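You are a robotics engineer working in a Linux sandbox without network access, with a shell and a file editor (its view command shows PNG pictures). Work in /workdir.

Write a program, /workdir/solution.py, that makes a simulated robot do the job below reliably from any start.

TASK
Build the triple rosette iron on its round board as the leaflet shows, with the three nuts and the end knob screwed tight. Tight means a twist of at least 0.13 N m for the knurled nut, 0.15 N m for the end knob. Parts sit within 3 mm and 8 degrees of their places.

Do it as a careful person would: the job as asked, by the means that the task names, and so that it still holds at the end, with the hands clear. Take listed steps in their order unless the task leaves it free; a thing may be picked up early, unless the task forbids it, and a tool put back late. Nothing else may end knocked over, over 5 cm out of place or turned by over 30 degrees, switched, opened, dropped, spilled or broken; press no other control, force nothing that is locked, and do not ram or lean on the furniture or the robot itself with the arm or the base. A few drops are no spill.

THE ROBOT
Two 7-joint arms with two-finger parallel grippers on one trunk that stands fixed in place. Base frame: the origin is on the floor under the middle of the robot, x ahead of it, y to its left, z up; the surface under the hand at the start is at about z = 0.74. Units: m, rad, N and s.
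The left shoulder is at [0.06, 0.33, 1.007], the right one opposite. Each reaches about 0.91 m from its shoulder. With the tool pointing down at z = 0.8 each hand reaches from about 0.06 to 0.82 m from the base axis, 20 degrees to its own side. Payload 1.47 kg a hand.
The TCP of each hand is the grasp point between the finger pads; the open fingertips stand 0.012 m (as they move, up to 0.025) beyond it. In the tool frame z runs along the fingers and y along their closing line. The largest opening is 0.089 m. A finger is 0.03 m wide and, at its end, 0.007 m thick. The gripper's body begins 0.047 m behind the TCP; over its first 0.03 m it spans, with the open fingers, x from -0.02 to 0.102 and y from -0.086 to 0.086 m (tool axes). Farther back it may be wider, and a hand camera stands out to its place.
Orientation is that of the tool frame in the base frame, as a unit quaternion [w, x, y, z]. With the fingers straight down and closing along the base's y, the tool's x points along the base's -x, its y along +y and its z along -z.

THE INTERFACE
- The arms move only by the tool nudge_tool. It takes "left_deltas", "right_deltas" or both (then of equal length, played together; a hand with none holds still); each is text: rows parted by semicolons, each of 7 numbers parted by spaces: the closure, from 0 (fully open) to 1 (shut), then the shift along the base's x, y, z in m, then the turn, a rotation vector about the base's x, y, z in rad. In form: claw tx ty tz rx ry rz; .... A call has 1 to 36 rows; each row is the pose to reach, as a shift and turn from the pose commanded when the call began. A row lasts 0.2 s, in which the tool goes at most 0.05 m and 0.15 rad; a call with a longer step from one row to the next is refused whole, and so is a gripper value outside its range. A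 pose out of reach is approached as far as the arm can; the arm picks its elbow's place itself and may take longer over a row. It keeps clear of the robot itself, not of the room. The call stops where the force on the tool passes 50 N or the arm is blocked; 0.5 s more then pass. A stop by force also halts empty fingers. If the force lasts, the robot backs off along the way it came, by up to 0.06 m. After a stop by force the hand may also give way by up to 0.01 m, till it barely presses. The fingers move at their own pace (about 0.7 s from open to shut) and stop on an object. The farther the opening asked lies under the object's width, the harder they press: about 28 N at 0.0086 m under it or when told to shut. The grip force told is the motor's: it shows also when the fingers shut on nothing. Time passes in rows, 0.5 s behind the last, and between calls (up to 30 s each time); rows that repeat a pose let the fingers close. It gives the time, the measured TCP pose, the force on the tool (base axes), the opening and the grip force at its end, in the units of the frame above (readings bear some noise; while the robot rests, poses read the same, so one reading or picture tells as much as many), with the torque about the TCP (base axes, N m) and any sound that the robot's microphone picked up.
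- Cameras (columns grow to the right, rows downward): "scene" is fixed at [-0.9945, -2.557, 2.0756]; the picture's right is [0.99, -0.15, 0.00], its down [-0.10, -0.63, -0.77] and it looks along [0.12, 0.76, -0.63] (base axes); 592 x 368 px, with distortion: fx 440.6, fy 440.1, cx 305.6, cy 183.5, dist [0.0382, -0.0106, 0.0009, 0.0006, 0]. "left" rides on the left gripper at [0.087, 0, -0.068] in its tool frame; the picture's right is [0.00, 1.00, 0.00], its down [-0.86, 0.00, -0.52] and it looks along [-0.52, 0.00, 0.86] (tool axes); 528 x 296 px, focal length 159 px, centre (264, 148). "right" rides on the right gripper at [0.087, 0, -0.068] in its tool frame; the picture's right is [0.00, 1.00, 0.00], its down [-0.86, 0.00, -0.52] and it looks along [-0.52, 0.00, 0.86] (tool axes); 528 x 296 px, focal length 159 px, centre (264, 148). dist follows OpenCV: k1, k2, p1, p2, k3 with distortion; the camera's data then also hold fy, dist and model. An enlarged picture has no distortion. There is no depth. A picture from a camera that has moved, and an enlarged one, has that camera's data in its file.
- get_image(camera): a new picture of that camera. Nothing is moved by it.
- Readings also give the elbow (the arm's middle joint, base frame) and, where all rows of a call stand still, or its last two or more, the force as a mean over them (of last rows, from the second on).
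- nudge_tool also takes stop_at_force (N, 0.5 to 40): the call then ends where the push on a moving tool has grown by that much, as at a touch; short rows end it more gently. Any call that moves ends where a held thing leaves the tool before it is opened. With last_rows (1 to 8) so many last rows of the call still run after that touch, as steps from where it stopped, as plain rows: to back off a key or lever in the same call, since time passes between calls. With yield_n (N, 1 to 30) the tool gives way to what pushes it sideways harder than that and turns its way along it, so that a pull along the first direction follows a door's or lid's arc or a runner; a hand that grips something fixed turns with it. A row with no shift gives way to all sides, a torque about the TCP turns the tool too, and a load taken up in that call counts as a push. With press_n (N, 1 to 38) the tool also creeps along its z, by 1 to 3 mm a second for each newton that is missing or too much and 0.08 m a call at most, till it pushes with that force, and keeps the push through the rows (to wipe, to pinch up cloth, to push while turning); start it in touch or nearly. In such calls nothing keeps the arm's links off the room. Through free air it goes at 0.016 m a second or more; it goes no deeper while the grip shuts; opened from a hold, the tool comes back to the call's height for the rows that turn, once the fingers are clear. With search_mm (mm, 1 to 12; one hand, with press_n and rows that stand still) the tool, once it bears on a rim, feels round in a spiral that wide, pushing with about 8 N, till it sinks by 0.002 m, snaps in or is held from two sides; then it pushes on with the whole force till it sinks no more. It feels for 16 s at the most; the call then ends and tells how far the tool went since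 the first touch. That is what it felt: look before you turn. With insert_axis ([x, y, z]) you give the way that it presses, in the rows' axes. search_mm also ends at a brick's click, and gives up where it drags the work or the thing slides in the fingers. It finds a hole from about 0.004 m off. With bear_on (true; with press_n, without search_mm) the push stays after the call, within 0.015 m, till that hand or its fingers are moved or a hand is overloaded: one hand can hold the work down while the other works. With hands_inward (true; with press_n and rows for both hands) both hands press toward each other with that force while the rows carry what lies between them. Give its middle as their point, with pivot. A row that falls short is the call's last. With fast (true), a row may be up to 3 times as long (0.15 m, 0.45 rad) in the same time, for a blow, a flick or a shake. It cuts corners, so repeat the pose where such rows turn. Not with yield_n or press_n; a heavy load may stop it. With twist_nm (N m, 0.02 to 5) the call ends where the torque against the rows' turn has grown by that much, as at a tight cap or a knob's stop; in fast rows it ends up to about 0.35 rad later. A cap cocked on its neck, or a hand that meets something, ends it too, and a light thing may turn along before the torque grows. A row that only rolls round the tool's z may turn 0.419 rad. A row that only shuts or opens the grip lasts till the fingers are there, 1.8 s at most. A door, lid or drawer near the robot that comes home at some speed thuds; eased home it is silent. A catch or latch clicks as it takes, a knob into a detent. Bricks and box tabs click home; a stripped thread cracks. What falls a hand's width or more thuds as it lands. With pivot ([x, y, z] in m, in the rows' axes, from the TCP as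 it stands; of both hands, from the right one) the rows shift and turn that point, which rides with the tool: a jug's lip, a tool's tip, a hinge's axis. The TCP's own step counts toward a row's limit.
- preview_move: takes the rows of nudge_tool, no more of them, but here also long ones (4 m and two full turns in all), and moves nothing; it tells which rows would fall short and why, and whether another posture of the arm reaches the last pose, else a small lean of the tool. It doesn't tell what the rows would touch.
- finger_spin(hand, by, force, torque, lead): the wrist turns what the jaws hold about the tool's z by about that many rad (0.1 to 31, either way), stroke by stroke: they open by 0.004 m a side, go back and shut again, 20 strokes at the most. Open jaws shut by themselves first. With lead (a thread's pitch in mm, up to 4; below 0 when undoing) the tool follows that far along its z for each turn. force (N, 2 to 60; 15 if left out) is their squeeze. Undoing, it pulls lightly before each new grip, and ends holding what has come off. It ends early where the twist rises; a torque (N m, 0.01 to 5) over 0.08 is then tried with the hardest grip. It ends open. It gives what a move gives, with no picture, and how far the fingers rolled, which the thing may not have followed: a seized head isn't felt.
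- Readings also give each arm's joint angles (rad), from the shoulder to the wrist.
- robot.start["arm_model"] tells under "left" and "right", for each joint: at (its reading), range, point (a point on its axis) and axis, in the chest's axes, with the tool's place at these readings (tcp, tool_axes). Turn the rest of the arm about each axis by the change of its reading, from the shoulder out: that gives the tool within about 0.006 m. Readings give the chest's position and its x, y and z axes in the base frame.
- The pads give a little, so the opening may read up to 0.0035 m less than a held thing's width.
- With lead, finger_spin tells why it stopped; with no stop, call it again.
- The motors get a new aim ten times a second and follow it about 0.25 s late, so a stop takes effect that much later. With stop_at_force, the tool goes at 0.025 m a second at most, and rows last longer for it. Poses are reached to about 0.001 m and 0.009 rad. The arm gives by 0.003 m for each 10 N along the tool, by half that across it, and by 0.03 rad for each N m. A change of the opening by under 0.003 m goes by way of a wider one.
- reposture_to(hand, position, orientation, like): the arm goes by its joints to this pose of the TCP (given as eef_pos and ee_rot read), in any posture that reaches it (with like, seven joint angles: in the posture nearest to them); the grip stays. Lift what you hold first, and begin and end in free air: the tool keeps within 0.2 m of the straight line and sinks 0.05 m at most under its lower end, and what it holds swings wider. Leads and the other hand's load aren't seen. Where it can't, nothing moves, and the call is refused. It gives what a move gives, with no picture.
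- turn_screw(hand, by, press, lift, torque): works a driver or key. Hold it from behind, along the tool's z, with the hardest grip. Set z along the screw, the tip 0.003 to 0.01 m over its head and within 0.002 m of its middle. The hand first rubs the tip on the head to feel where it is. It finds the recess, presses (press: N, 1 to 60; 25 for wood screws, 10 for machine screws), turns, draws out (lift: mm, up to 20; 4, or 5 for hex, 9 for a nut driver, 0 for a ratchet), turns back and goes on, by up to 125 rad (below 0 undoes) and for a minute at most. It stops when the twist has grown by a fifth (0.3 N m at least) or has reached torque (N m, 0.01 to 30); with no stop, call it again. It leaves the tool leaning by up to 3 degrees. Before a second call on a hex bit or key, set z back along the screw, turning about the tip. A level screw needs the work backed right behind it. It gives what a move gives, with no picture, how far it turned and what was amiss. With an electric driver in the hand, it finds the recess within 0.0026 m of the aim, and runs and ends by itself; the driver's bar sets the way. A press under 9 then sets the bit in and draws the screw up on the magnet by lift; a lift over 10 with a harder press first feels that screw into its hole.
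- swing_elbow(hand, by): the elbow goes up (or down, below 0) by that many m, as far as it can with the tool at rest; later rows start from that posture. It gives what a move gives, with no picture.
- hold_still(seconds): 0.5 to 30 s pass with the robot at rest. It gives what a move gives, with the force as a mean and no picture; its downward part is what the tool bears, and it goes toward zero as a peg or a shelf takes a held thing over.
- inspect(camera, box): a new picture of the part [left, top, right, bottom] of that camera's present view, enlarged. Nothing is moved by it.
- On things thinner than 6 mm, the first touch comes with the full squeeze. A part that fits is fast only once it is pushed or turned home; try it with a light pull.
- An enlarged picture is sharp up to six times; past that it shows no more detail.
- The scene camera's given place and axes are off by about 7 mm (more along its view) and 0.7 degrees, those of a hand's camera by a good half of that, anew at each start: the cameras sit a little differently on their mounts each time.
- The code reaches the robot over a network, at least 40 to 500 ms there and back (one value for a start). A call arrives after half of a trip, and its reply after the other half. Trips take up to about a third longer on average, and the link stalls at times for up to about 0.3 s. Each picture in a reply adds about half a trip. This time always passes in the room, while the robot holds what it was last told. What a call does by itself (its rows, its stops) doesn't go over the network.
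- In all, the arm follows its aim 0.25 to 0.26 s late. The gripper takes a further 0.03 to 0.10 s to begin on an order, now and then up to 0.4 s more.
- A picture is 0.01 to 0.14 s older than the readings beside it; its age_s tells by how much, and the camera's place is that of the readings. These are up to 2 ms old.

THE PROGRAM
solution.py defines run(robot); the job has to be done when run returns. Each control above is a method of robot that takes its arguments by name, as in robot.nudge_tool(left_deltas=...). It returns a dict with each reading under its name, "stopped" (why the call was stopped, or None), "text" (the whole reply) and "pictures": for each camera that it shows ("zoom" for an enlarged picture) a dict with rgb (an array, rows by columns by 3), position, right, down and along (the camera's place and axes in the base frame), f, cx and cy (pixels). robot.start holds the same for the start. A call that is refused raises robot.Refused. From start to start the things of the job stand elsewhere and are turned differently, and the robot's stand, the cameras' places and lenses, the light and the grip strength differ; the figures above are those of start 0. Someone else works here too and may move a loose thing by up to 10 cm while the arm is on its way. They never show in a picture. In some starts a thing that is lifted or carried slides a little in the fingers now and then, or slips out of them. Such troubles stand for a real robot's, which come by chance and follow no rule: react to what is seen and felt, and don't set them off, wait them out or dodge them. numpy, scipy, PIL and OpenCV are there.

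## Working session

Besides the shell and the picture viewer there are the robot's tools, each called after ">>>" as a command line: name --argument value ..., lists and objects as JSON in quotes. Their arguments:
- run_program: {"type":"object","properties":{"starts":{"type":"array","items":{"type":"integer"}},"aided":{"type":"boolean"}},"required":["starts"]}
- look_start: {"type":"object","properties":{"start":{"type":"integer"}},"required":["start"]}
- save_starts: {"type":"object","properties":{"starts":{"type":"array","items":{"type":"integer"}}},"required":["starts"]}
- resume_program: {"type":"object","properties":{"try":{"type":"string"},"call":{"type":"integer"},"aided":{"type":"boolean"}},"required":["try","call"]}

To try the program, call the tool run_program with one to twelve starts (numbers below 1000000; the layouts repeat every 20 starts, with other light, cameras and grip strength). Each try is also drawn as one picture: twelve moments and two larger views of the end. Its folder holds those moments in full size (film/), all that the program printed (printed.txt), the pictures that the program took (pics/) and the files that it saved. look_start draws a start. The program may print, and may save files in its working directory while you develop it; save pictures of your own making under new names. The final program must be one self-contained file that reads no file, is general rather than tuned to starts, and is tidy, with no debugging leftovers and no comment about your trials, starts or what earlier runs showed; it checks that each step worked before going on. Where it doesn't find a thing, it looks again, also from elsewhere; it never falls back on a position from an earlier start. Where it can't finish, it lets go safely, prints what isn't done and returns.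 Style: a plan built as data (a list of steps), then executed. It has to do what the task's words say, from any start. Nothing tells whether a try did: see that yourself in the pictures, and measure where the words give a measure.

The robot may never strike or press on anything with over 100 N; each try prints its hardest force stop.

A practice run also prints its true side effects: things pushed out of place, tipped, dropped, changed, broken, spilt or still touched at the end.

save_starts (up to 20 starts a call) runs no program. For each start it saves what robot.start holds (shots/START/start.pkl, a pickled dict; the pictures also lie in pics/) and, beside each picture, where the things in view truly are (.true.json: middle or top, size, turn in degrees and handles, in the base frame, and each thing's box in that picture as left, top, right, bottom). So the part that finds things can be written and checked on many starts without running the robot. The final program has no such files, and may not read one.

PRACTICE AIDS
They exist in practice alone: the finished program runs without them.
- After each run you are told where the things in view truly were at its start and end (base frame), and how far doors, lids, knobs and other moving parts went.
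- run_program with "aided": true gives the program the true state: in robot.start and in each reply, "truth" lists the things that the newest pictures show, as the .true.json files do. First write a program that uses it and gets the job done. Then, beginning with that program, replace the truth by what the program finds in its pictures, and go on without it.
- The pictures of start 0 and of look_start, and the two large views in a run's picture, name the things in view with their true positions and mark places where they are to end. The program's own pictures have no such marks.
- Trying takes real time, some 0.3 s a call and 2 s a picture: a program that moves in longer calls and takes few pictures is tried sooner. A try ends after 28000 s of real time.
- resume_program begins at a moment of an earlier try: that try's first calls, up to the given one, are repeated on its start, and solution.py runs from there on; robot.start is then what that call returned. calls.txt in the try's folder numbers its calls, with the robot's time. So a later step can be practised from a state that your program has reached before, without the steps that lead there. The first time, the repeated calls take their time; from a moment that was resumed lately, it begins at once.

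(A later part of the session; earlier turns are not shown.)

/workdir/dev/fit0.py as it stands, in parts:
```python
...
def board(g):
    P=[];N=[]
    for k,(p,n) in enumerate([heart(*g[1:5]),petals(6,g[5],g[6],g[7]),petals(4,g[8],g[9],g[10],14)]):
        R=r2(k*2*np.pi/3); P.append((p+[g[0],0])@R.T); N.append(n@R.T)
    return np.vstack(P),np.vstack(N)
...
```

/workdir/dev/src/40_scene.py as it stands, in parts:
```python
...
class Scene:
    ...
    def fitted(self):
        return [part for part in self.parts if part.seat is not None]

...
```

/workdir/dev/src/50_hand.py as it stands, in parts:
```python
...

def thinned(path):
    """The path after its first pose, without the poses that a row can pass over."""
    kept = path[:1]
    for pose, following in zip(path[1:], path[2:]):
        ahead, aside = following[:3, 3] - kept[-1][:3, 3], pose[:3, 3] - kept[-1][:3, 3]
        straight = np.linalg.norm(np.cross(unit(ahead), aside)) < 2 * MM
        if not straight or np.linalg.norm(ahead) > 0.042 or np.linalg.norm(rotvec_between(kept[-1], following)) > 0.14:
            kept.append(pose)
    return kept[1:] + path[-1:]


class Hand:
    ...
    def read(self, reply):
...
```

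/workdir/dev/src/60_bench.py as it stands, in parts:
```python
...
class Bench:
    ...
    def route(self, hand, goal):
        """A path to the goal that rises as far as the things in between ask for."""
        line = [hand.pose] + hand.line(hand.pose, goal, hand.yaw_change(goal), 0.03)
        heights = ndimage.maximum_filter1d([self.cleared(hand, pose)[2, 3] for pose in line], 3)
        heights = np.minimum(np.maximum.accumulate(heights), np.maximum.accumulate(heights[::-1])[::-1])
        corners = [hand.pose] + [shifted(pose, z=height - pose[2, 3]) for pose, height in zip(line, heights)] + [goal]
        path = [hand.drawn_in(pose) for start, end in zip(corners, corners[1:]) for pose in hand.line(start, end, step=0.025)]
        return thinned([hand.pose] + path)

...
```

```bash
cd /workdir/dev/src; cat 70_job.py
```

```text
# ------------------------------------------------------------------ the job

# `seat` is a part's pose on the board, `entry` the height at which it meets the pegs, studs or rod.
Place = namedtuple("Place", "shape seat entry")
Grasp = namedtuple("Grasp", "hand yaw lean")
YAWS = np.arange(24) * TURN / 24
LEANS = (0.0, 0.3, 0.55)
ATTEMPTS = 7


def grasp_pose(shape, pose, yaw, lean):
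    """The tool's pose that holds a standing part; leaning, it holds it near the fingertips' lower corner."""
    aside = 0.005 * (lean > 0 and shape.hold < 0.01)
    height = max(shape.hold + 0.006 * np.tan(lean), 0.0035 + (0.015 - aside) * np.sin(lean))
    return tool_pose(pose[:3, 3] + (0, 0, height), yaw, lean) @ upright(aside, 0, -fingertip(shape.width))


def hover_pose(shape, pose, yaw, lean):
    return shifted(grasp_pose(shape, pose, yaw, lean), z=max(0.05, shape.height - shape.hold + 0.035))


class Job(Bench):
    """Carries out the steps, and tries again after a mishap."""

    def __init__(self, robot):
        super().__init__(robot)
        self.mishaps = []

    # -- choosing how to take and to place a part

    def room(self, hand, pose, opening, without):
        return self.scene.clearance(hand.points(pose, opening), without)

    def strain(self, hand, pose):
        """How awkward a pose is: a turned wrist, a stretched arm, or an attitude that has led to a mishap."""
        repeats = sum(other is hand and np.linalg.norm(rotvec_between(old, pose)) < 0.4 for other, old in self.mishaps)
        return abs(hand.roll_at(pose)) + 20 * max(0, 0.05 - hand.spare_reach(pose)) + 3 * repeats

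    def placing(self, hand, part, inside, place):
        """The best way for a hand to put a part, held like this, in its place: (cost, seat), or None."""
        shape, board = part.shape, self.board.pose
        if shape.thread and tilt_of(inside) > 0.25:
            return None
        turns = np.arange(0, TURN - 0.01, shape.period) if shape.period else YAWS
        passed, span, spare_roll = [part, self.board], shape.stroke, 0.6
        if shape is NUT:
            toward_rod = yaw_of(place.seat) - yaw_of(place.seat @ inverse(inside))
            turns = toward_rod + np.array([NUT_WINDOW[1], -NUT_WINDOW[0]])
            passed, spare_roll = passed + self.scene.fitted(), 0.04
        best = None
        for turn in turns:
            seat = turned(place.seat, turn)
            tool = board @ seat @ inverse(inside)
            poses = [turned(tool, -angle) for angle in np.unique(np.linspace(0, span, 4))]
            above = shifted(tool, z=place.entry - seat[2, 3] + 0.025)
            if all(hand.reaches(pose, spare_roll) for pose in poses + [above]):
                cost = self.strain(hand, turned(above, -span / 2))
                if best is None or cost < best[0]:
                    room = min(self.room(hand, pose, shape.width + 0.012, passed) for pose in poses)
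                    cost += 150 * max(0, 0.02 - room)
                    if room > 0.001 and (best is None or cost < best[0]):
                        best = cost, seat
        return best

    def grasping(self, part, place=None):
        """The best grasp of a standing part, if a place is given one that serves to put it there: (cost, grasp), or None."""
        shape, options = part.shape, []
        for grasp in itertools.starmap(Grasp, itertools.product(self.hands, YAWS, LEANS)):
            pose, hover = (way(shape, part.pose, grasp.yaw, grasp.lean) for way in (grasp_pose, hover_pose))
            if grasp.hand.reaches(pose) and grasp.hand.reaches(hover):
                crossing = max(0, -grasp.hand.outward * pose[1, 3])
                options.append((self.strain(grasp.hand, pose) + 6 * grasp.lean + 3 * crossing, grasp, pose))
        best = np.inf, None
        for cost, grasp, pose in sorted(options, key=lambda option: option[0]):
            if cost >= best[0]:
                break
            room = self.room(grasp.hand, pose, shape.width + 0.02, [part])
            cost += 200 * max(0, 0.02 - room)
            if room > 0.003 and cost < best[0]:
                placing = self.placing(grasp.hand, part, inverse(pose) @ part.pose, place) if place else (0, None)
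                if placing and cost + placing[0] < best[0]:
                    best = cost + placing[0], grasp
        return best if best[1] else None

    def spot_for(self, hand, place):
        """A pose on the table for the held part; if a place is given, one from which a hand can take it there."""
        part = hand.held
        for spot in self.scene.free_spots(part)[:80]:
            for turn in (3.1, 2.3, 3.9):
                pose = upright(*spot, self.scene.table)
                pose = turned(pose, hand.azimuth(pose) + turn - yaw_of(inverse(hand.inside)))
                tool = pose @ inverse(hand.inside)
                if hand.reaches(shifted(tool, z=0.06)) and self.room(hand, tool, part.shape.width + 0.012, [part]) > 0.015:
                    part.pose = pose
                    if not place or self.grasping(part, place):
                        return pose
                    break
        raise Trouble(f"there is no free spot for the {part.shape.name}")

    # -- handling

    def pick(self, part, grasp):
        (hand, yaw, lean), shape = grasp, part.shape
        note("grasp", shape.name, hand.side, yaw, lean)
        self.travel(hand, hover_pose(shape, part.pose, yaw, lean))
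        hand.set_opening(shape.width + 0.02)
        self.measure(hand, part, 0.012)
        clear = shape.height - shape.hold + 0.012
        hand.move(shifted(grasp_pose(shape, part.pose, yaw, lean), z=clear))
        self.measure(hand, part, 0.003)
        goal = grasp_pose(shape, part.pose, yaw, lean)
        hand.settle(shifted(goal, z=clear))
        if hand.lower(hand.pose[2, 3] - goal[2, 3], 5):
            raise Trouble(f"the fingers met something beside the {shape.name}")
        hand.set_opening(max(0, shape.width - 0.009), rest=4)
        note("grip", hand.opening, hand.reply[hand.side + "_grip_force"], 1000 * (hand.pose - goal)[:3, 3])
        try:
            if not hand.grips(shape):
                raise Moved(part)
            self.measure(hand, part, 0.003)
        except Trouble:
            hand.set_opening(shape.width + 0.02)
            raise
        hand.held, hand.inside = part, inverse(hand.pose) @ part.pose

    def release(self, hand):
        part, hand.held = hand.held, None
        hand.set_opening(part.shape.width + 0.012, rest=3)

    def set_aside(self, hand, place=None):
        """Stand the held part on a free spot of the table."""
        part, pose = hand.held, self.spot_for(hand, place)
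        note("set aside", part.shape.name, pose[:3, 3])
        self.travel(hand, shifted(pose @ inverse(hand.inside), z=0.025))
        self.measure_held(hand)
        hand.move(shifted(pose @ inverse(hand.inside), z=0.008))
        hand.lower(0.013, 4)
        if (hand.pose @ hand.inside - pose)[2, 3] > 0.004:
            raise Trouble(f"the {part.shape.name} does not reach the table")
        self.release(hand)
        part.pose = pose

    def fetch(self, place):
        """Get the part for a place into a hand that can put it there, if need be by way of the table."""
        for _ in range(3):
            if not any(hand.held for hand in self.hands):
                loose = [part for part in self.scene.parts if part.shape is place.shape and part.seat is None]
                for aim in (place, None):
                    ways = [(*way, part) for part in loose if (way := self.grasping(part, aim))]
                    if ways:
                        break
                else:
                    raise Trouble(f"no hand can take the {place.shape.name}")
                _, grasp, part = min(ways, key=lambda way: way[0])
                self.pick(part, grasp)
            hand = next(hand for hand in self.hands if hand.held)
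            if self.placing(hand, hand.held, hand.inside, place):
                return hand
            self.set_aside(hand, place)
        raise Trouble(f"no hand can put the {place.shape.name} in its place")

    def come_over(self, hand, part, inside, place):
        """Bring the hand over a place, and choose the part's seat there, where the wrist's true roll is known."""
        for there in (False, True):
            placing = self.placing(hand, part, inside, place)
            if not placing:
                raise Trouble(f"the {hand.side} hand cannot work at the {part.shape.name}'s place")
            if there:
                return placing[1]
            tool = shifted(self.board.pose @ placing[1] @ inverse(inside), z=place.entry - place.seat[2, 3] + 0.024)
            self.travel(hand, self.cleared(hand, hand.eased(turned(tool, -part.shape.stroke / 2))))

    def confirm(self, hand, part):
        """Look at a part that was let go, if need be from other sides, and make sure that it sits on its seat."""
        for turn in (None, 3.1, 2.1, 4.1):
            if turn is None:
                hand.move(shifted(hand.pose, z=0.02))
            else:
                side = seen_from(part.pose[:3, 3], hand.azimuth(part.pose) + turn, 0.3, 0.2)
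                self.travel(hand, self.cleared(hand, side))
                self.measure_board(hand)
            offset = self.measure_fitted(hand, part)
            if offset is not None and np.abs(offset[:3, 3]).max() < 0.0035 and abs(yaw_of(offset)) < 0.135:
                return True
        return False

    # -- the steps

    def fit(self, place):
        """Bring a part over its place and lower it until it rests; a threaded part stays in the fingers."""
        hand = self.fetch(place)
        part, depth = hand.held, place.entry - place.seat[2, 3]
        seat = self.come_over(hand, part, hand.inside, place)

        def tool_at(gap):
            return shifted(self.board.pose @ seat @ inverse(hand.inside), z=depth + gap)

        def shortfall():
            return (hand.pose @ hand.inside - self.board.pose @ seat)[2, 3] - part.shape.thread

        self.travel(hand, turned(tool_at(0.024), -part.shape.stroke / 2))
        self.measure_board(hand)
        self.measure_held(hand)
        hand.settle(tool_at(0.003))
        hand.lower(depth + 0.008, 6)
        note("insert", 1000 * (hand.pose @ hand.inside - self.board.pose @ seat)[:3, 3], hand.force)
        if shortfall() > 0.0015:
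            self.measure_held(hand)
        if (short := shortfall()) > 0.0028:
            hand.move(tool_at(0.01))
            raise Trouble(f"the {part.shape.name} stops {short / MM:.0f} mm too high")
        part.seat, part.pose = seat, self.board.pose @ seat
        if not part.shape.thread:
            self.release(hand)
            if not self.confirm(hand, part):
                part.seat = None
                raise Trouble(f"the {part.shape.name} does not sit on its seat")

    def strokes_for(self, part, place):
        """The strokes that turn a part on its thread; a hand that is not there yet is brought there."""
        shape = part.shape

        def home(seat, inside):
            return shifted(grasp_pose(shape, self.board.pose @ seat, yaw_of(self.board.pose @ seat @ inverse(inside)), 0), z=MM)

        for hand in self.hands:
            if hand.held:
                return Strokes(hand, home(part.seat, hand.inside), shape)
        inside = inverse(grasp_pose(shape, np.eye(4), 0, 0))
        ways = [(*way, hand) for hand in self.hands if (way := self.placing(hand, part, inside, place))]
        if not ways:
            raise Trouble(f"no hand can turn the {shape.name}")
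        hand = min(ways, key=lambda way: way[0])[2]
        seat = self.come_over(hand, part, inside, place)
        self.travel(hand, shifted(turned(home(seat, inside), -shape.stroke / 2), z=0.04))
        hand.set_opening(shape.width + 0.009)
        self.measure_board(hand)
        hand.settle(shifted(home(seat, inside), z=0.025))
        if hand.lower(0.025, 6):
            raise Trouble(f"the fingers met something beside the {shape.name}")
        return Strokes(hand, home(seat, inside), shape)

    def skew(self, hand, mould):
        """How far a mould is turned from its outline."""
        offset = self.measure_fitted(hand, mould) if mould else None
        return 0.0 if offset is None else yaw_of(offset) - 0.02

    def screw(self, place):
        """Run a nut or the knob down and tighten it. A nut drags its mould round, so that is set straight first."""
        shape, fitted = place.shape, self.scene.fitted()
        there = [part for part in fitted if apart(part.seat, place.seat) < MM]
        if not any(part.shape is shape for part in there):
            self.fit(place)
            return self.screw(place)
        part = next(part for part in there if part.shape is shape)
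        mould = next((part for part in there if part.shape in MOULDS), None)
        strokes = self.strokes_for(part, place)
        hand, snug = strokes.hand, False
        if hand.held:
            strokes.catch_thread()
            if self.measure_fitted(hand, part, shape.thread) is None:
                part.seat = None
                raise Moved(part)
            strokes.run_down(TURN * (shape.thread / PITCH - 1.2) - strokes.span)
        for _ in range(60):
            skew = self.skew(hand, mould)
            if snug and abs(skew) < 0.08:
                break
            if snug:
                strokes.turn_lightly(-strokes.span)
                snug = False
            elif abs(skew) > 0.05:
                strokes.turn_lightly(skew - 0.02)
            else:
                snug = strokes.turn_bearing(0.11, 0.007, 0.11)
        else:
            raise Trouble(f"the {shape.name}'s thread does not come to an end")
        if not any(strokes.turn_bearing(shape.torque + extra, 0.004, strokes.span / 16)
                   for extra in (0.08, 0.08, 0.06, 0.045, 0.03)):
            raise Trouble(f"the {shape.name} does not get tight")
        hand.move(turned(strokes.home, -strokes.span / 2))
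        if not (self.confirm(hand, part) and (not mould or self.confirm(hand, mould))):
            raise Trouble(f"the {shape.name} does not sit as it should")

    def carry_out(self, step):
        """Do a step. After a mishap, look for what has moved and go about it in another way."""
        self.mishaps, lost = [], None
        for _ in range(ATTEMPTS):
            try:
                if lost:
                    self.find_again(lost)
                elif self.scene.missing() and self.overview:
                    self.survey()
                return step.action(self, *step.arguments)
            except Moved as moved:
                print(f"{step.name}: {moved}")
                lost = moved.part
            except Trouble as trouble:
                print(f"{step.name}: {trouble}")
                lost = None
                self.mishaps += [(hand, hand.pose) for hand in self.hands]
        raise Trouble("it went wrong too often")

    def leave(self):
        """Stand down what is still held, and take both hands clear of the work."""
        for hand in self.hands:
            with contextlib.suppress(Trouble):
                if hand.held and hand.held.seat is None:
                    self.set_aside(hand)
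            with contextlib.suppress(Trouble):
                if hand.held:
                    hand.lower(hand.pose[2, 3] - self.scene.table, 4)
                    self.release(hand)
                self.park(hand)


# ------------------------------------------------------------------ the plan

Step = namedtuple("Step", "name action arguments", defaults=[()])
STUD_TOP = BOARD_TOP + STUD_HEIGHT
STEM_BASE = BOARD_TOP + HUB_HEIGHT
ROD_TOP = STEM_BASE + STEM_HEIGHT
GUARD_BASE = STEM_BASE + COLLAR_HEIGHT
GRIP_BASE = GUARD_BASE + GUARD.height


def make_plan():
    """The leaflet's steps, in its order."""
    plan = [Step("find the parts", Job.survey), Step("calibrate the hand cameras on the board", Job.calibrate)]
    for shape, seat in zip(MOULDS, SEATS):
        plan.append(Step(f"set the {shape.name} in its outline", Job.fit, [Place(shape, seat, BOARD.height)]))
    plan.append(Step("set the stem over the three studs", Job.fit, [Place(STEM, upright(z=STEM_BASE), STUD_TOP)]))
    for shape, seat in zip(MOULDS, SEATS):
        place = Place(NUT, shifted(seat, z=HUB_HEIGHT + ARM_THICKNESS), STUD_TOP)
        plan.append(Step(f"screw a nut tight on the {shape.name}'s stud", Job.screw, [place]))
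    return plan + [
        Step("slide the heat guard down the rod", Job.fit, [Place(GUARD, upright(z=GUARD_BASE), ROD_TOP)]),
        Step("slide the wooden grip down the rod", Job.fit, [Place(GRIP, upright(z=GRIP_BASE), ROD_TOP)]),
        Step("screw the end knob tight on the rod", Job.screw, [Place(KNOB, upright(z=GRIP_BASE + GRIP.height), ROD_TOP)]),
    ]


def run(robot):
    job, plan = Job(robot), make_plan()
    try:
        while plan:
            job.carry_out(plan[0])
            print("done:", plan.pop(0).name)
    except Trouble as trouble:
        print(f"stopping, as {trouble}; not done: " + "; ".join(step.name for step in plan))
    finally:
        job.leave()
```

```bash
cd /workdir/dev; ls; cat build.py rec.py m1.py m3.py util.py mock.py
```

```text
a0.txt
a1.txt
base.py
build.py
cal4.npy
chk_survey.py
d1.py
drops.pkl
fit0.py
fit1.py
fit2.py
fit3.py
fit4.py
fit5.py
g1.py
g1a.txt
g1b.txt
g2.py
grip_c.pkl
k1.py
k10.py
k11.py
k12.py
k13.py
k14.py
k15.py
k2.py
k3.py
k4.py
k5.py
k6.py
k7.py
k8.py
k9.py
m0.png
m1.png
m1.py
m101.png
m108.png
m118.png
m2.png
m2.py
m3.png
m3.py
maps.py
margins.py
mock.py
mont.py
prof.py
rec.py
remap.py
round_views.pkl
src
src_bak1
src_bak2
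t.png
t1.py
t2.py
test_detect.py
test_scene.py
tile.py
util.py
"""build.py main.py [state.pkl] -> solution.py (dev)"""
import sys,glob,base64,pickle
src=''.join(open(f).read() for f in sorted(glob.glob('/workdir/dev/src/*.py'))).replace('    print("done:", plan','    note("done:", plan').replace('print(f"{step.name}: ','note("TROUBLE", f"{step.name}: ')+open('/workdir/dev/rec.py').read()
if len(sys.argv)>2:
    st=pickle.load(open('/workdir/shots/4/start.pkl','rb'))
    src+='\n_STATE=_pickle.loads(_b64.b64decode(%r))\n'%base64.b64encode(open(sys.argv[2],'rb').read())
    run=sys.argv[2].rsplit('/',1)[0]
    src+='_START=_pickle.loads(_b64.b64decode(%r))\n'%base64.b64encode(open(run+'/start_small.pkl','rb').read())
    print('resume at call',pickle.load(open(sys.argv[2],'rb'))['call'])
else: src+='\n_STATE=None\n'
src+='''
def _begin(robot):
    robot = _Counting(robot)
    if _STATE:
        robot.start = {**_START, **{k: v for k, v in robot.start.items() if k != 'pictures'}}
    small = {k: v for k, v in robot.start.items() if k not in ('truth',)}
    small['pictures'] = {c: {k: v for k, v in p.items() if k != 'rgb'} for c, p in small['pictures'].items()}
    _pickle.dump(small, open('start_small.pkl', 'wb'))
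    job = Job(robot)
    if _STATE:
        _load(job, _STATE)
        for h, d in zip(job.hands, _STATE['hands']): h.pose, h.opening, h.joints = d[4:]
    return robot, job
'''
src+=open(sys.argv[1]).read()
open('/workdir/solution.py','w').write(src); compile(src,'s','exec')

# ---- dev recorder
import pickle as _pickle, base64 as _b64, time as _time
np.set_printoptions(suppress=True, linewidth=200, precision=4)
_VIEWS = []
_CALLS = [0, 0.0, None]
_LOG = open('log.txt', 'a')
def note(*a):
    print(f'[{_CALLS[0]} {_CALLS[1]:.0f}s]', *(round(float(x), 4) if isinstance(x, (float, np.floating)) else x for x in a), file=_LOG, flush=True)
_view_init = View.__init__
def _recording_init(self, picture, hand):
    _view_init(self, picture, hand)
    self.index = len(_VIEWS)
    _VIEWS.append(0)
    with open('views.pkl', 'ab') as f:
        _pickle.dump(dict(picture={k: picture[k] for k in ('rgb', 'f', 'cx', 'cy')}, side=hand.side, pose=hand.pose, opening=hand.opening, mount=hand.mount, t=hand.reply['t'], truth=_CALLS[2], inside=hand.inside, held=hand.held and hand.held.shape.name), f)
View.__init__ = _recording_init
class _Counting:
    def __init__(self, robot): self._r = robot; self.start = robot.start; self.Refused = robot.Refused
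    def __getattr__(self, name):
        def call(**k):
            _CALLS[0] += 1
            r = getattr(self._r, name)(**k)
            _CALLS[1] = r.get('t') or _CALLS[1]; _CALLS[2] = r.get('truth')
            with open('texts.txt', 'a') as f: print(f'#{_CALLS[0]} {name}', {a: (b if len(str(b)) < 90 else '..' + b[-70:]) for a, b in k.items()}, '\n', r['text'], file=f)
            return r
        return call
def _dump(job, tag, nxt=0):
    sc = job.scene
    d = dict(call=_CALLS[0], next=nxt, table=sc.table, clutter=sc.clutter, bare=sc.bare, parts=[(p.shape.name, p.pose, p.seat) for p in sc.parts],
             hands=[(h.mount, h.closure, h.held and sc.parts.index(h.held), h.inside, h.pose, h.opening, h.joints) for h in job.hands])
    _pickle.dump(d, open(f'state_{_CALLS[0]:04d}_{tag}.pkl', 'wb'))
def _load(job, d):
    sc = job.scene; sc.table, sc.clutter, sc.bare = d['table'], d['clutter'], d['bare']
    for part, (n, p, f) in zip(sc.parts, d['parts']): part.pose, part.seat = p, f
    for h, (m, c, k, ins, *_) in zip(job.hands, d['hands']):
        h.mount, h.closure, h.held, h.inside = m, c, (None if k is None else sc.parts[k]), ins
    _CALLS[0] = d['call']
def _truth_of(hand):
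    if 'truth' not in hand.reply: return ''
    return [(t['yaw'], t['centre'][2]) for t in hand.robot.get_image(camera=hand.side)['truth'] if t['name'][:5] in ('knurl', 'end k') and np.hypot(*(t['centre'][:2] - hand.pose[:2, 3])) < 0.01]
_print = print
def print(*a, **k):
    _print(*a, **k)
    if 'file' not in k: note('PRINT', *a)

def run(robot):
    robot, job = _begin(robot)
    plan = make_plan()[_STATE['next'] if _STATE else 0:]
    try:
        while plan:
            job.carry_out(plan[0])
            note("done:", plan.pop(0).name)
            _dump(job, f'next{12 - len(plan)}', 12 - len(plan))
    except Trouble as trouble:
        print(f"stopping, as {trouble}; not done: " + "; ".join(step.name for step in plan))
    finally:
        job.leave()
    if len(job.scene.fitted()) > 3:
        hand = min(job.hands, key=lambda h: apart(upright(*h.shoulder), job.board.pose))
        job.travel(hand, job.cleared(hand, seen_from(job.board.pose[:3, 3] + (0, 0, 0.08), hand.azimuth(job.board.pose) + 3.14, 0.3, 0.3)))
        hand.look(BOARD.box(job.board.pose, 0.03))

def run(robot):
    robot, job = _begin(robot)
    for step in make_plan()[:2]: job.carry_out(step)
    sc = job.scene
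    rng = np.random.default_rng(int(abs(job.board.pose[0, 3]) * 1e6))
    order = [p for s in (NUT, KNOB, GUARD, HEART, FLOWER, CLOVER, STEM, GRIP) for p in sc.parts if p.shape is s]
    for part in order:
        for rep in range(3 if part.shape in (NUT, KNOB, GRIP, STEM) else 1):
            try:
                way = job.grasping(part)
                if not way or way[1].lean: break
                hand = way[1].hand
                job.pick(part, way[1])
                h, v = rng.choice([0.04, 0.08, 0.12, 0.18]), rng.choice([0.012, 0.024, 0.04])
                top = shifted(hand.pose, z=h)
                for k in range(30):
                    d = direction(rng.uniform(0, 7))
                    line = [shifted(top, *(d * v * i)) for i in range(-4, 3)]
                    if all(job.lift_needed(hand, p) < 0.012 and hand.reaches(p, 0.2) for p in line): break
                else:
                    job.release(hand); job.rise(hand, 0.2); break
                hand.move(top); hand.move(line[0])
                c0 = hand.closure; c1 = 1 - (part.shape.width + 0.006) / FULL_OPENING
                hand.held = None; hand.closure = c1
                hand.send([((p - line[0])[:3, 3], np.zeros(3), c0 if i < 2 else c1) for i, p in enumerate(line[1:])] + [((line[-1] - line[0])[:3, 3], np.zeros(3), c1)] * 8)
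                old = part.pose
                job.rise(hand, 0.22)
                centre = np.array([*old[:2, 3], sc.table])
                around = centre + filled([[(-0.11, 0.11), (-0.11, 0.11), (0, 0)]], (1, 1, 1))
                job.travel(hand, job.cleared(hand, seen_from(centre, hand.azimuth(old) + 3.1, 0.35, 0.34)))
                view = hand.look(around)
                name = {'nut': 'knurl', 'heat guard': 'heat ', 'end knob': 'end k', 'stem': 'three'}.get(part.shape.name, part.shape.name[:5])
                ts = [t for t in _CALLS[2] if t['name'][:5] == name and all(np.hypot(*(t['centre'][:2] - o.pose[:2, 3])) > 0.004 for o in sc.known() if o is not part and o.shape is part.shape)]
                t = min(ts, key=lambda t: np.hypot(*(t['centre'][:2] - old[:2, 3]))) if ts else None
                note('DROP', part.shape.name, 'h', h, 'v', v * 5, 'view', view.index, t and (round(np.hypot(*(t['centre'][:2] - old[:2, 3])), 3), t['centre'], 'tilt', t['tilt'], t['yaw']))
                part.pose = None
                if t and t['tilt'] < 5 and t['centre'][2] < sc.table + part.shape.height / 2 + 0.003:
                    sc.find_missing([view])
                    if part.pose is not None: continue
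                    note('NOT FOUND')
                if t:
                    c = np.array(t['centre'])
                    for turn, dist in ((3.1, 0.22), (2.0, 0.25), (4.2, 0.17)):
                        job.travel(hand, job.cleared(hand, seen_from(c, hand.azimuth(upright(*c)) + turn, 0.3, dist)))
                        note('lying view', hand.look(c + filled([[(-1, 1)] * 3], (2, 2, 2)) * max(0.03, 0.6 * part.shape.height)).index)
                break
            except Trouble as e:
                note('TROUBLE', e)
                if hand.held: job.release(hand)
                break
    job.leave()
import sys,pickle,types,json,glob,os
sys.path.insert(0,'/workdir/dev')
import numpy as np
np.set_printoptions(suppress=True,linewidth=170,precision=3)
S=types.ModuleType('S'); sys.modules['S']=S; exec(compile(''.join(open(f).read() for f in sorted(glob.glob('/workdir/dev/src/*.py'))),'src','exec'),S.__dict__)
globals().update({k:v for k,v in S.__dict__.items() if not k.startswith('__')})
def mkview(d,mount=None):
    h=types.SimpleNamespace(pose=d['pose'],opening=d['opening'],mount=d['mount'] if mount is None else mount,side=d['side']); v=View(d['picture'],h); v.t=d.get('t'); return v
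def records(run):
    out=[]
    with open(f'{run}/views.pkl','rb') as f:
        while True:
            try: out.append(pickle.load(f))
            except EOFError: return out
def views(run): return [mkview(d) for d in records(run)]
def truth(start):
    T={}
    for c in('scene','right','left'):
        for t in json.load(open(f'/workdir/shots/{start%20}/pics/000_{c}.true.json'))['things']: T[(t['name'],tuple(t['centre']))]=t
    return list(T.values())
NAMES={'rosette board':BOARD,'heart batter mould':HEART,'flower batter mould':FLOWER,'clover batter mould':CLOVER,'three-armed stem':STEM,'knurled nut':NUT,'heat guard':GUARD,'wooden grip':GRIP,'end knob':KNOB}
def draw(v,items,text='',k=1):
    im=cv2.resize(v.rgb[...,::-1],None,fx=k,fy=k,interpolation=cv2.INTER_CUBIC).copy()
    for shape,pose in items:
        px=v.project(apply(pose,shape.edges(v,pose)[:,:3])); ok=v.shows(px[None])[0]
        for p,o in zip(px,ok): cv2.circle(im,(int(p[0]*k*16-8),int(p[1]*k*16-8)),14,(0,0,255) if o else (255,0,0),-1,cv2.LINE_AA,4)
    cv2.putText(im,text,(3,14),0,.45,(0,255,255),1); return im
def tile(ims,cols=3,out='/workdir/dev/t.png',k=1):
    ims=[cv2.resize(i,None,fx=k,fy=k,interpolation=cv2.INTER_AREA) for i in ims]
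    while len(ims)%cols: ims.append(ims[0]*0)
    cv2.imwrite(out,np.vstack([np.hstack(ims[i:i+cols]) for i in range(0,len(ims),cols)]))
"""kinematic dry run of the planner on saved surveys"""
from util import *
import pickle,sys,time,types
LOG=[]
S.note=lambda *a: LOG.append(a); S._truth_of=lambda h:''; S.print=lambda *a: LOG.append(('PRINT',)+a)
class MHand(Hand):
    def __init__(s,robot,side): super().__init__(robot,side); s.joints=list(s.joints); s.t=0
    def send(s,rows,**o):
        base=s.pose.copy(); prev=base
        assert 0<len(rows)<=36
        for r in rows:
            p=make_pose(rotvec=r[1])@base; p[:3,3]=base[:3,3]+r[0]
            d=np.linalg.norm(p[:3,3]-prev[:3,3]); a=np.linalg.norm(rotvec_between(prev,p))
            assert d<=0.048 and (a<=0.1499 or (d<1e-6 and a<0.419)),(d,a)
            s.joints[6]+=s.roll_sign*(wrap(yaw_of(p)-yaw_of(prev))-wrap(s.azimuth(p)-s.azimuth(prev)))
            s.job.stat['roll']=max(s.job.stat['roll'],abs(s.joints[6])); s.job.stat['reach']=min(s.job.stat['reach'],s.spare_reach(p))
            if s.job.travelling and (d>1e-5 or a>1e-5):
                for m in (prev*.5+p*.5,p):
                    c=s.job.scene.clearance(s.points(m,s.opening),[s.held])
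                    if c<min(s.job.allow-0.001,0.012) and c<s.job.stat['clear'][0]: s.job.stat['clear']=(round(c,4),round(s.job.allow,4),s.job.stepname[:30],m[:3,3].round(3))
            prev=p; s.t+=0.2
        s.pose=p; s.t+=0.7
        c=rows[-1][2] if len(rows[-1])>2 else s.closure
        s.opening=(1-c)*FULL_OPENING
        for part in s.job.scene.known():
            if part is s.held or part is s.job.target: s.opening=max(s.opening,part.shape.width)
        s.reply={'stopped':'twist' if o.get('twist_nm',0.13)!=0.13 else None,'text':'',s.side+'_torque':[0,0,0],s.side+'_grip_force':0}
        return s.reply
    def lower(s,depth,force):
        if s.held: depth-=0.005+(s.held.shape.thread if force==6 else 0)
        return super().lower(depth,force)
S.Hand=MHand
class MJob(Job):
    travelling=False; target=None
    def route(s,hand,goal):
        s.allow=min(s.scene.clearance(hand.points(p,hand.opening),[hand.held]) for p in (hand.pose,goal)); s.travelling=True
        return super().route(hand,goal)
    def travel(s,hand,goal): super().travel(hand,goal); s.travelling=False
    def pick(s,part,grasp): s.target=part; super().pick(part,grasp); s.target=None
    def measure(s,*a): pass
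    def measure_board(s,*a): pass
    def measure_held(s,*a): pass
    def measure_fitted(s,*a): return np.eye(4)
def load(run):
    d=pickle.load(open(sorted(glob.glob(run+'/state_*_cal.pkl'))[0],'rb'))
    job=MJob(types.SimpleNamespace(start=pickle.load(open(run+'/start_small.pkl','rb'))))
    sc=job.scene; sc.table, sc.clutter, sc.bare = d['table'], d['clutter'], d['bare']
    for part,(n,p,f) in zip(sc.parts,d['parts']): part.pose=p
    for h,(m,c,k,ins,pose,op,j) in zip(job.hands,d['hands']): h.pose,h.opening,h.joints,h.job=pose,op,list(j),job
    job.stat=dict(roll=0,reach=1,clear=(1,)); return job
def perturb(job,rng,k):
    sc=job.scene
    for part in rng.choice(sc.parts[1:],k,replace=False):
        for _ in range(200):
            p=turned(shifted(part.pose,*rng.uniform(0.03,0.1)*direction(rng.uniform(0,7))),rng.uniform(-3,3))
            room=sc.columns(p[None,:3,3],[part])[0].min(initial=1)-part.shape.radius
            if room>0.015 and cdist(p[None,:2,3],sc.bare).min()<0.02: part.pose=p; break
if __name__=='__main__':
    k=int(sys.argv[1]); seed=int(sys.argv[2]); runs=sorted(glob.glob('../runs/02[23]_*'))
    for i in map(int,sys.argv[3:]):
        job=load(runs[i]); LOG.clear(); t=time.time(); perturb(job,np.random.default_rng(seed*100+i),k); res='ok'
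        try:
            for step in make_plan()[2:]: job.stepname=step.name; job.carry_out(step)
            job.leave()
        except Trouble as e: res='FAIL '+step.name+' '+str([l[1] for l in LOG if l[0]=='PRINT'][-1:])
        g=' '.join((l[1][:3]+l[2][0]+('' if not l[4] else str(l[4])[1:])) if l[0]=='grasp' else '>' for l in LOG if l[0] in('grasp','set aside'))
        print(i,res,g,'| roll %.2f reach %.3f'%(job.stat['roll'],job.stat['reach']),job.stat['clear'] if job.stat['clear'][0]<1 else '','cpu %.0f'%(time.time()-t),sum(l[0]=='PRINT' for l in LOG) or '',flush=True)
```

```bash
cd /workdir/dev; python - <<'E'
import re
p='src/50_hand.py'; s=open(p).read()
s=s.replace('''def thinned(path):
    """The path after its first pose, without the poses that a row can pass over."""''','''def thinned(path, step):
    """The path after its first pose, without the poses that a row of this length can pass over."""''')
s=s.replace("np.linalg.norm(ahead) > 0.042 or","np.linalg.norm(ahead) > step or")
open(p,'w').write(s)
p='src/60_bench.py'; s=open(p).read()
s=s.replace("return thinned([hand.pose] + path)","return thinned([hand.pose] + path, 0.025 if hand.held else 0.042)")
open(p,'w').write(s)
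p='m1.py'; s=open(p).read()
s=s.replace("if len(job.scene.fitted()) > 3:","if len(job.scene.fitted()) > 3 and job.board.pose is not None:")
open(p,'w').write(s)
E
timeout 500 python mock.py 2 1 6 9 11 13 14; python build.py m1.py
```

```text
6 ok heal flol clol ster nutl nutl nutr hear.55 wool endr | roll 2.59 reach 0.018 (np.float64(0.0115), np.float64(0.022), 'screw a nut tight on the clove', array([ 0.578, -0.01 ,  0.854])) cpu 7 
9 ok heal flol.3 clol ster nutr nutl nutr hear.55 woor endr | roll 2.26 reach 0.009 (np.float64(0.0115), np.float64(0.022), 'screw a nut tight on the clove', array([ 0.554, -0.016,  0.854])) cpu 7 
11 ok heal flol clol ster nutr nutl nutr hear.55 woor endr.3 > endr | roll 2.08 reach 0.048 (np.float64(0.0041), np.float64(0.006), 'screw the end knob tight on th', array([ 0.551, -0.407,  0.892])) cpu 12 
13 ok heal flol clol ster nutl nutl nutr heal.55 woor endr | roll 2.14 reach 0.054 (np.float64(0.0115), np.float64(0.022), 'screw a nut tight on the clove', array([ 0.498, -0.118,  0.854])) cpu 8 
14 ok heal flor clol ster nutl nutl nutr heal.55 woor endl.3 > endl | roll 2.35 reach 0.041 (np.float64(0.0115), np.float64(0.022), 'screw a nut tight on the clove', array([ 0.51 , -0.078,  0.854])) cpu 12 
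```

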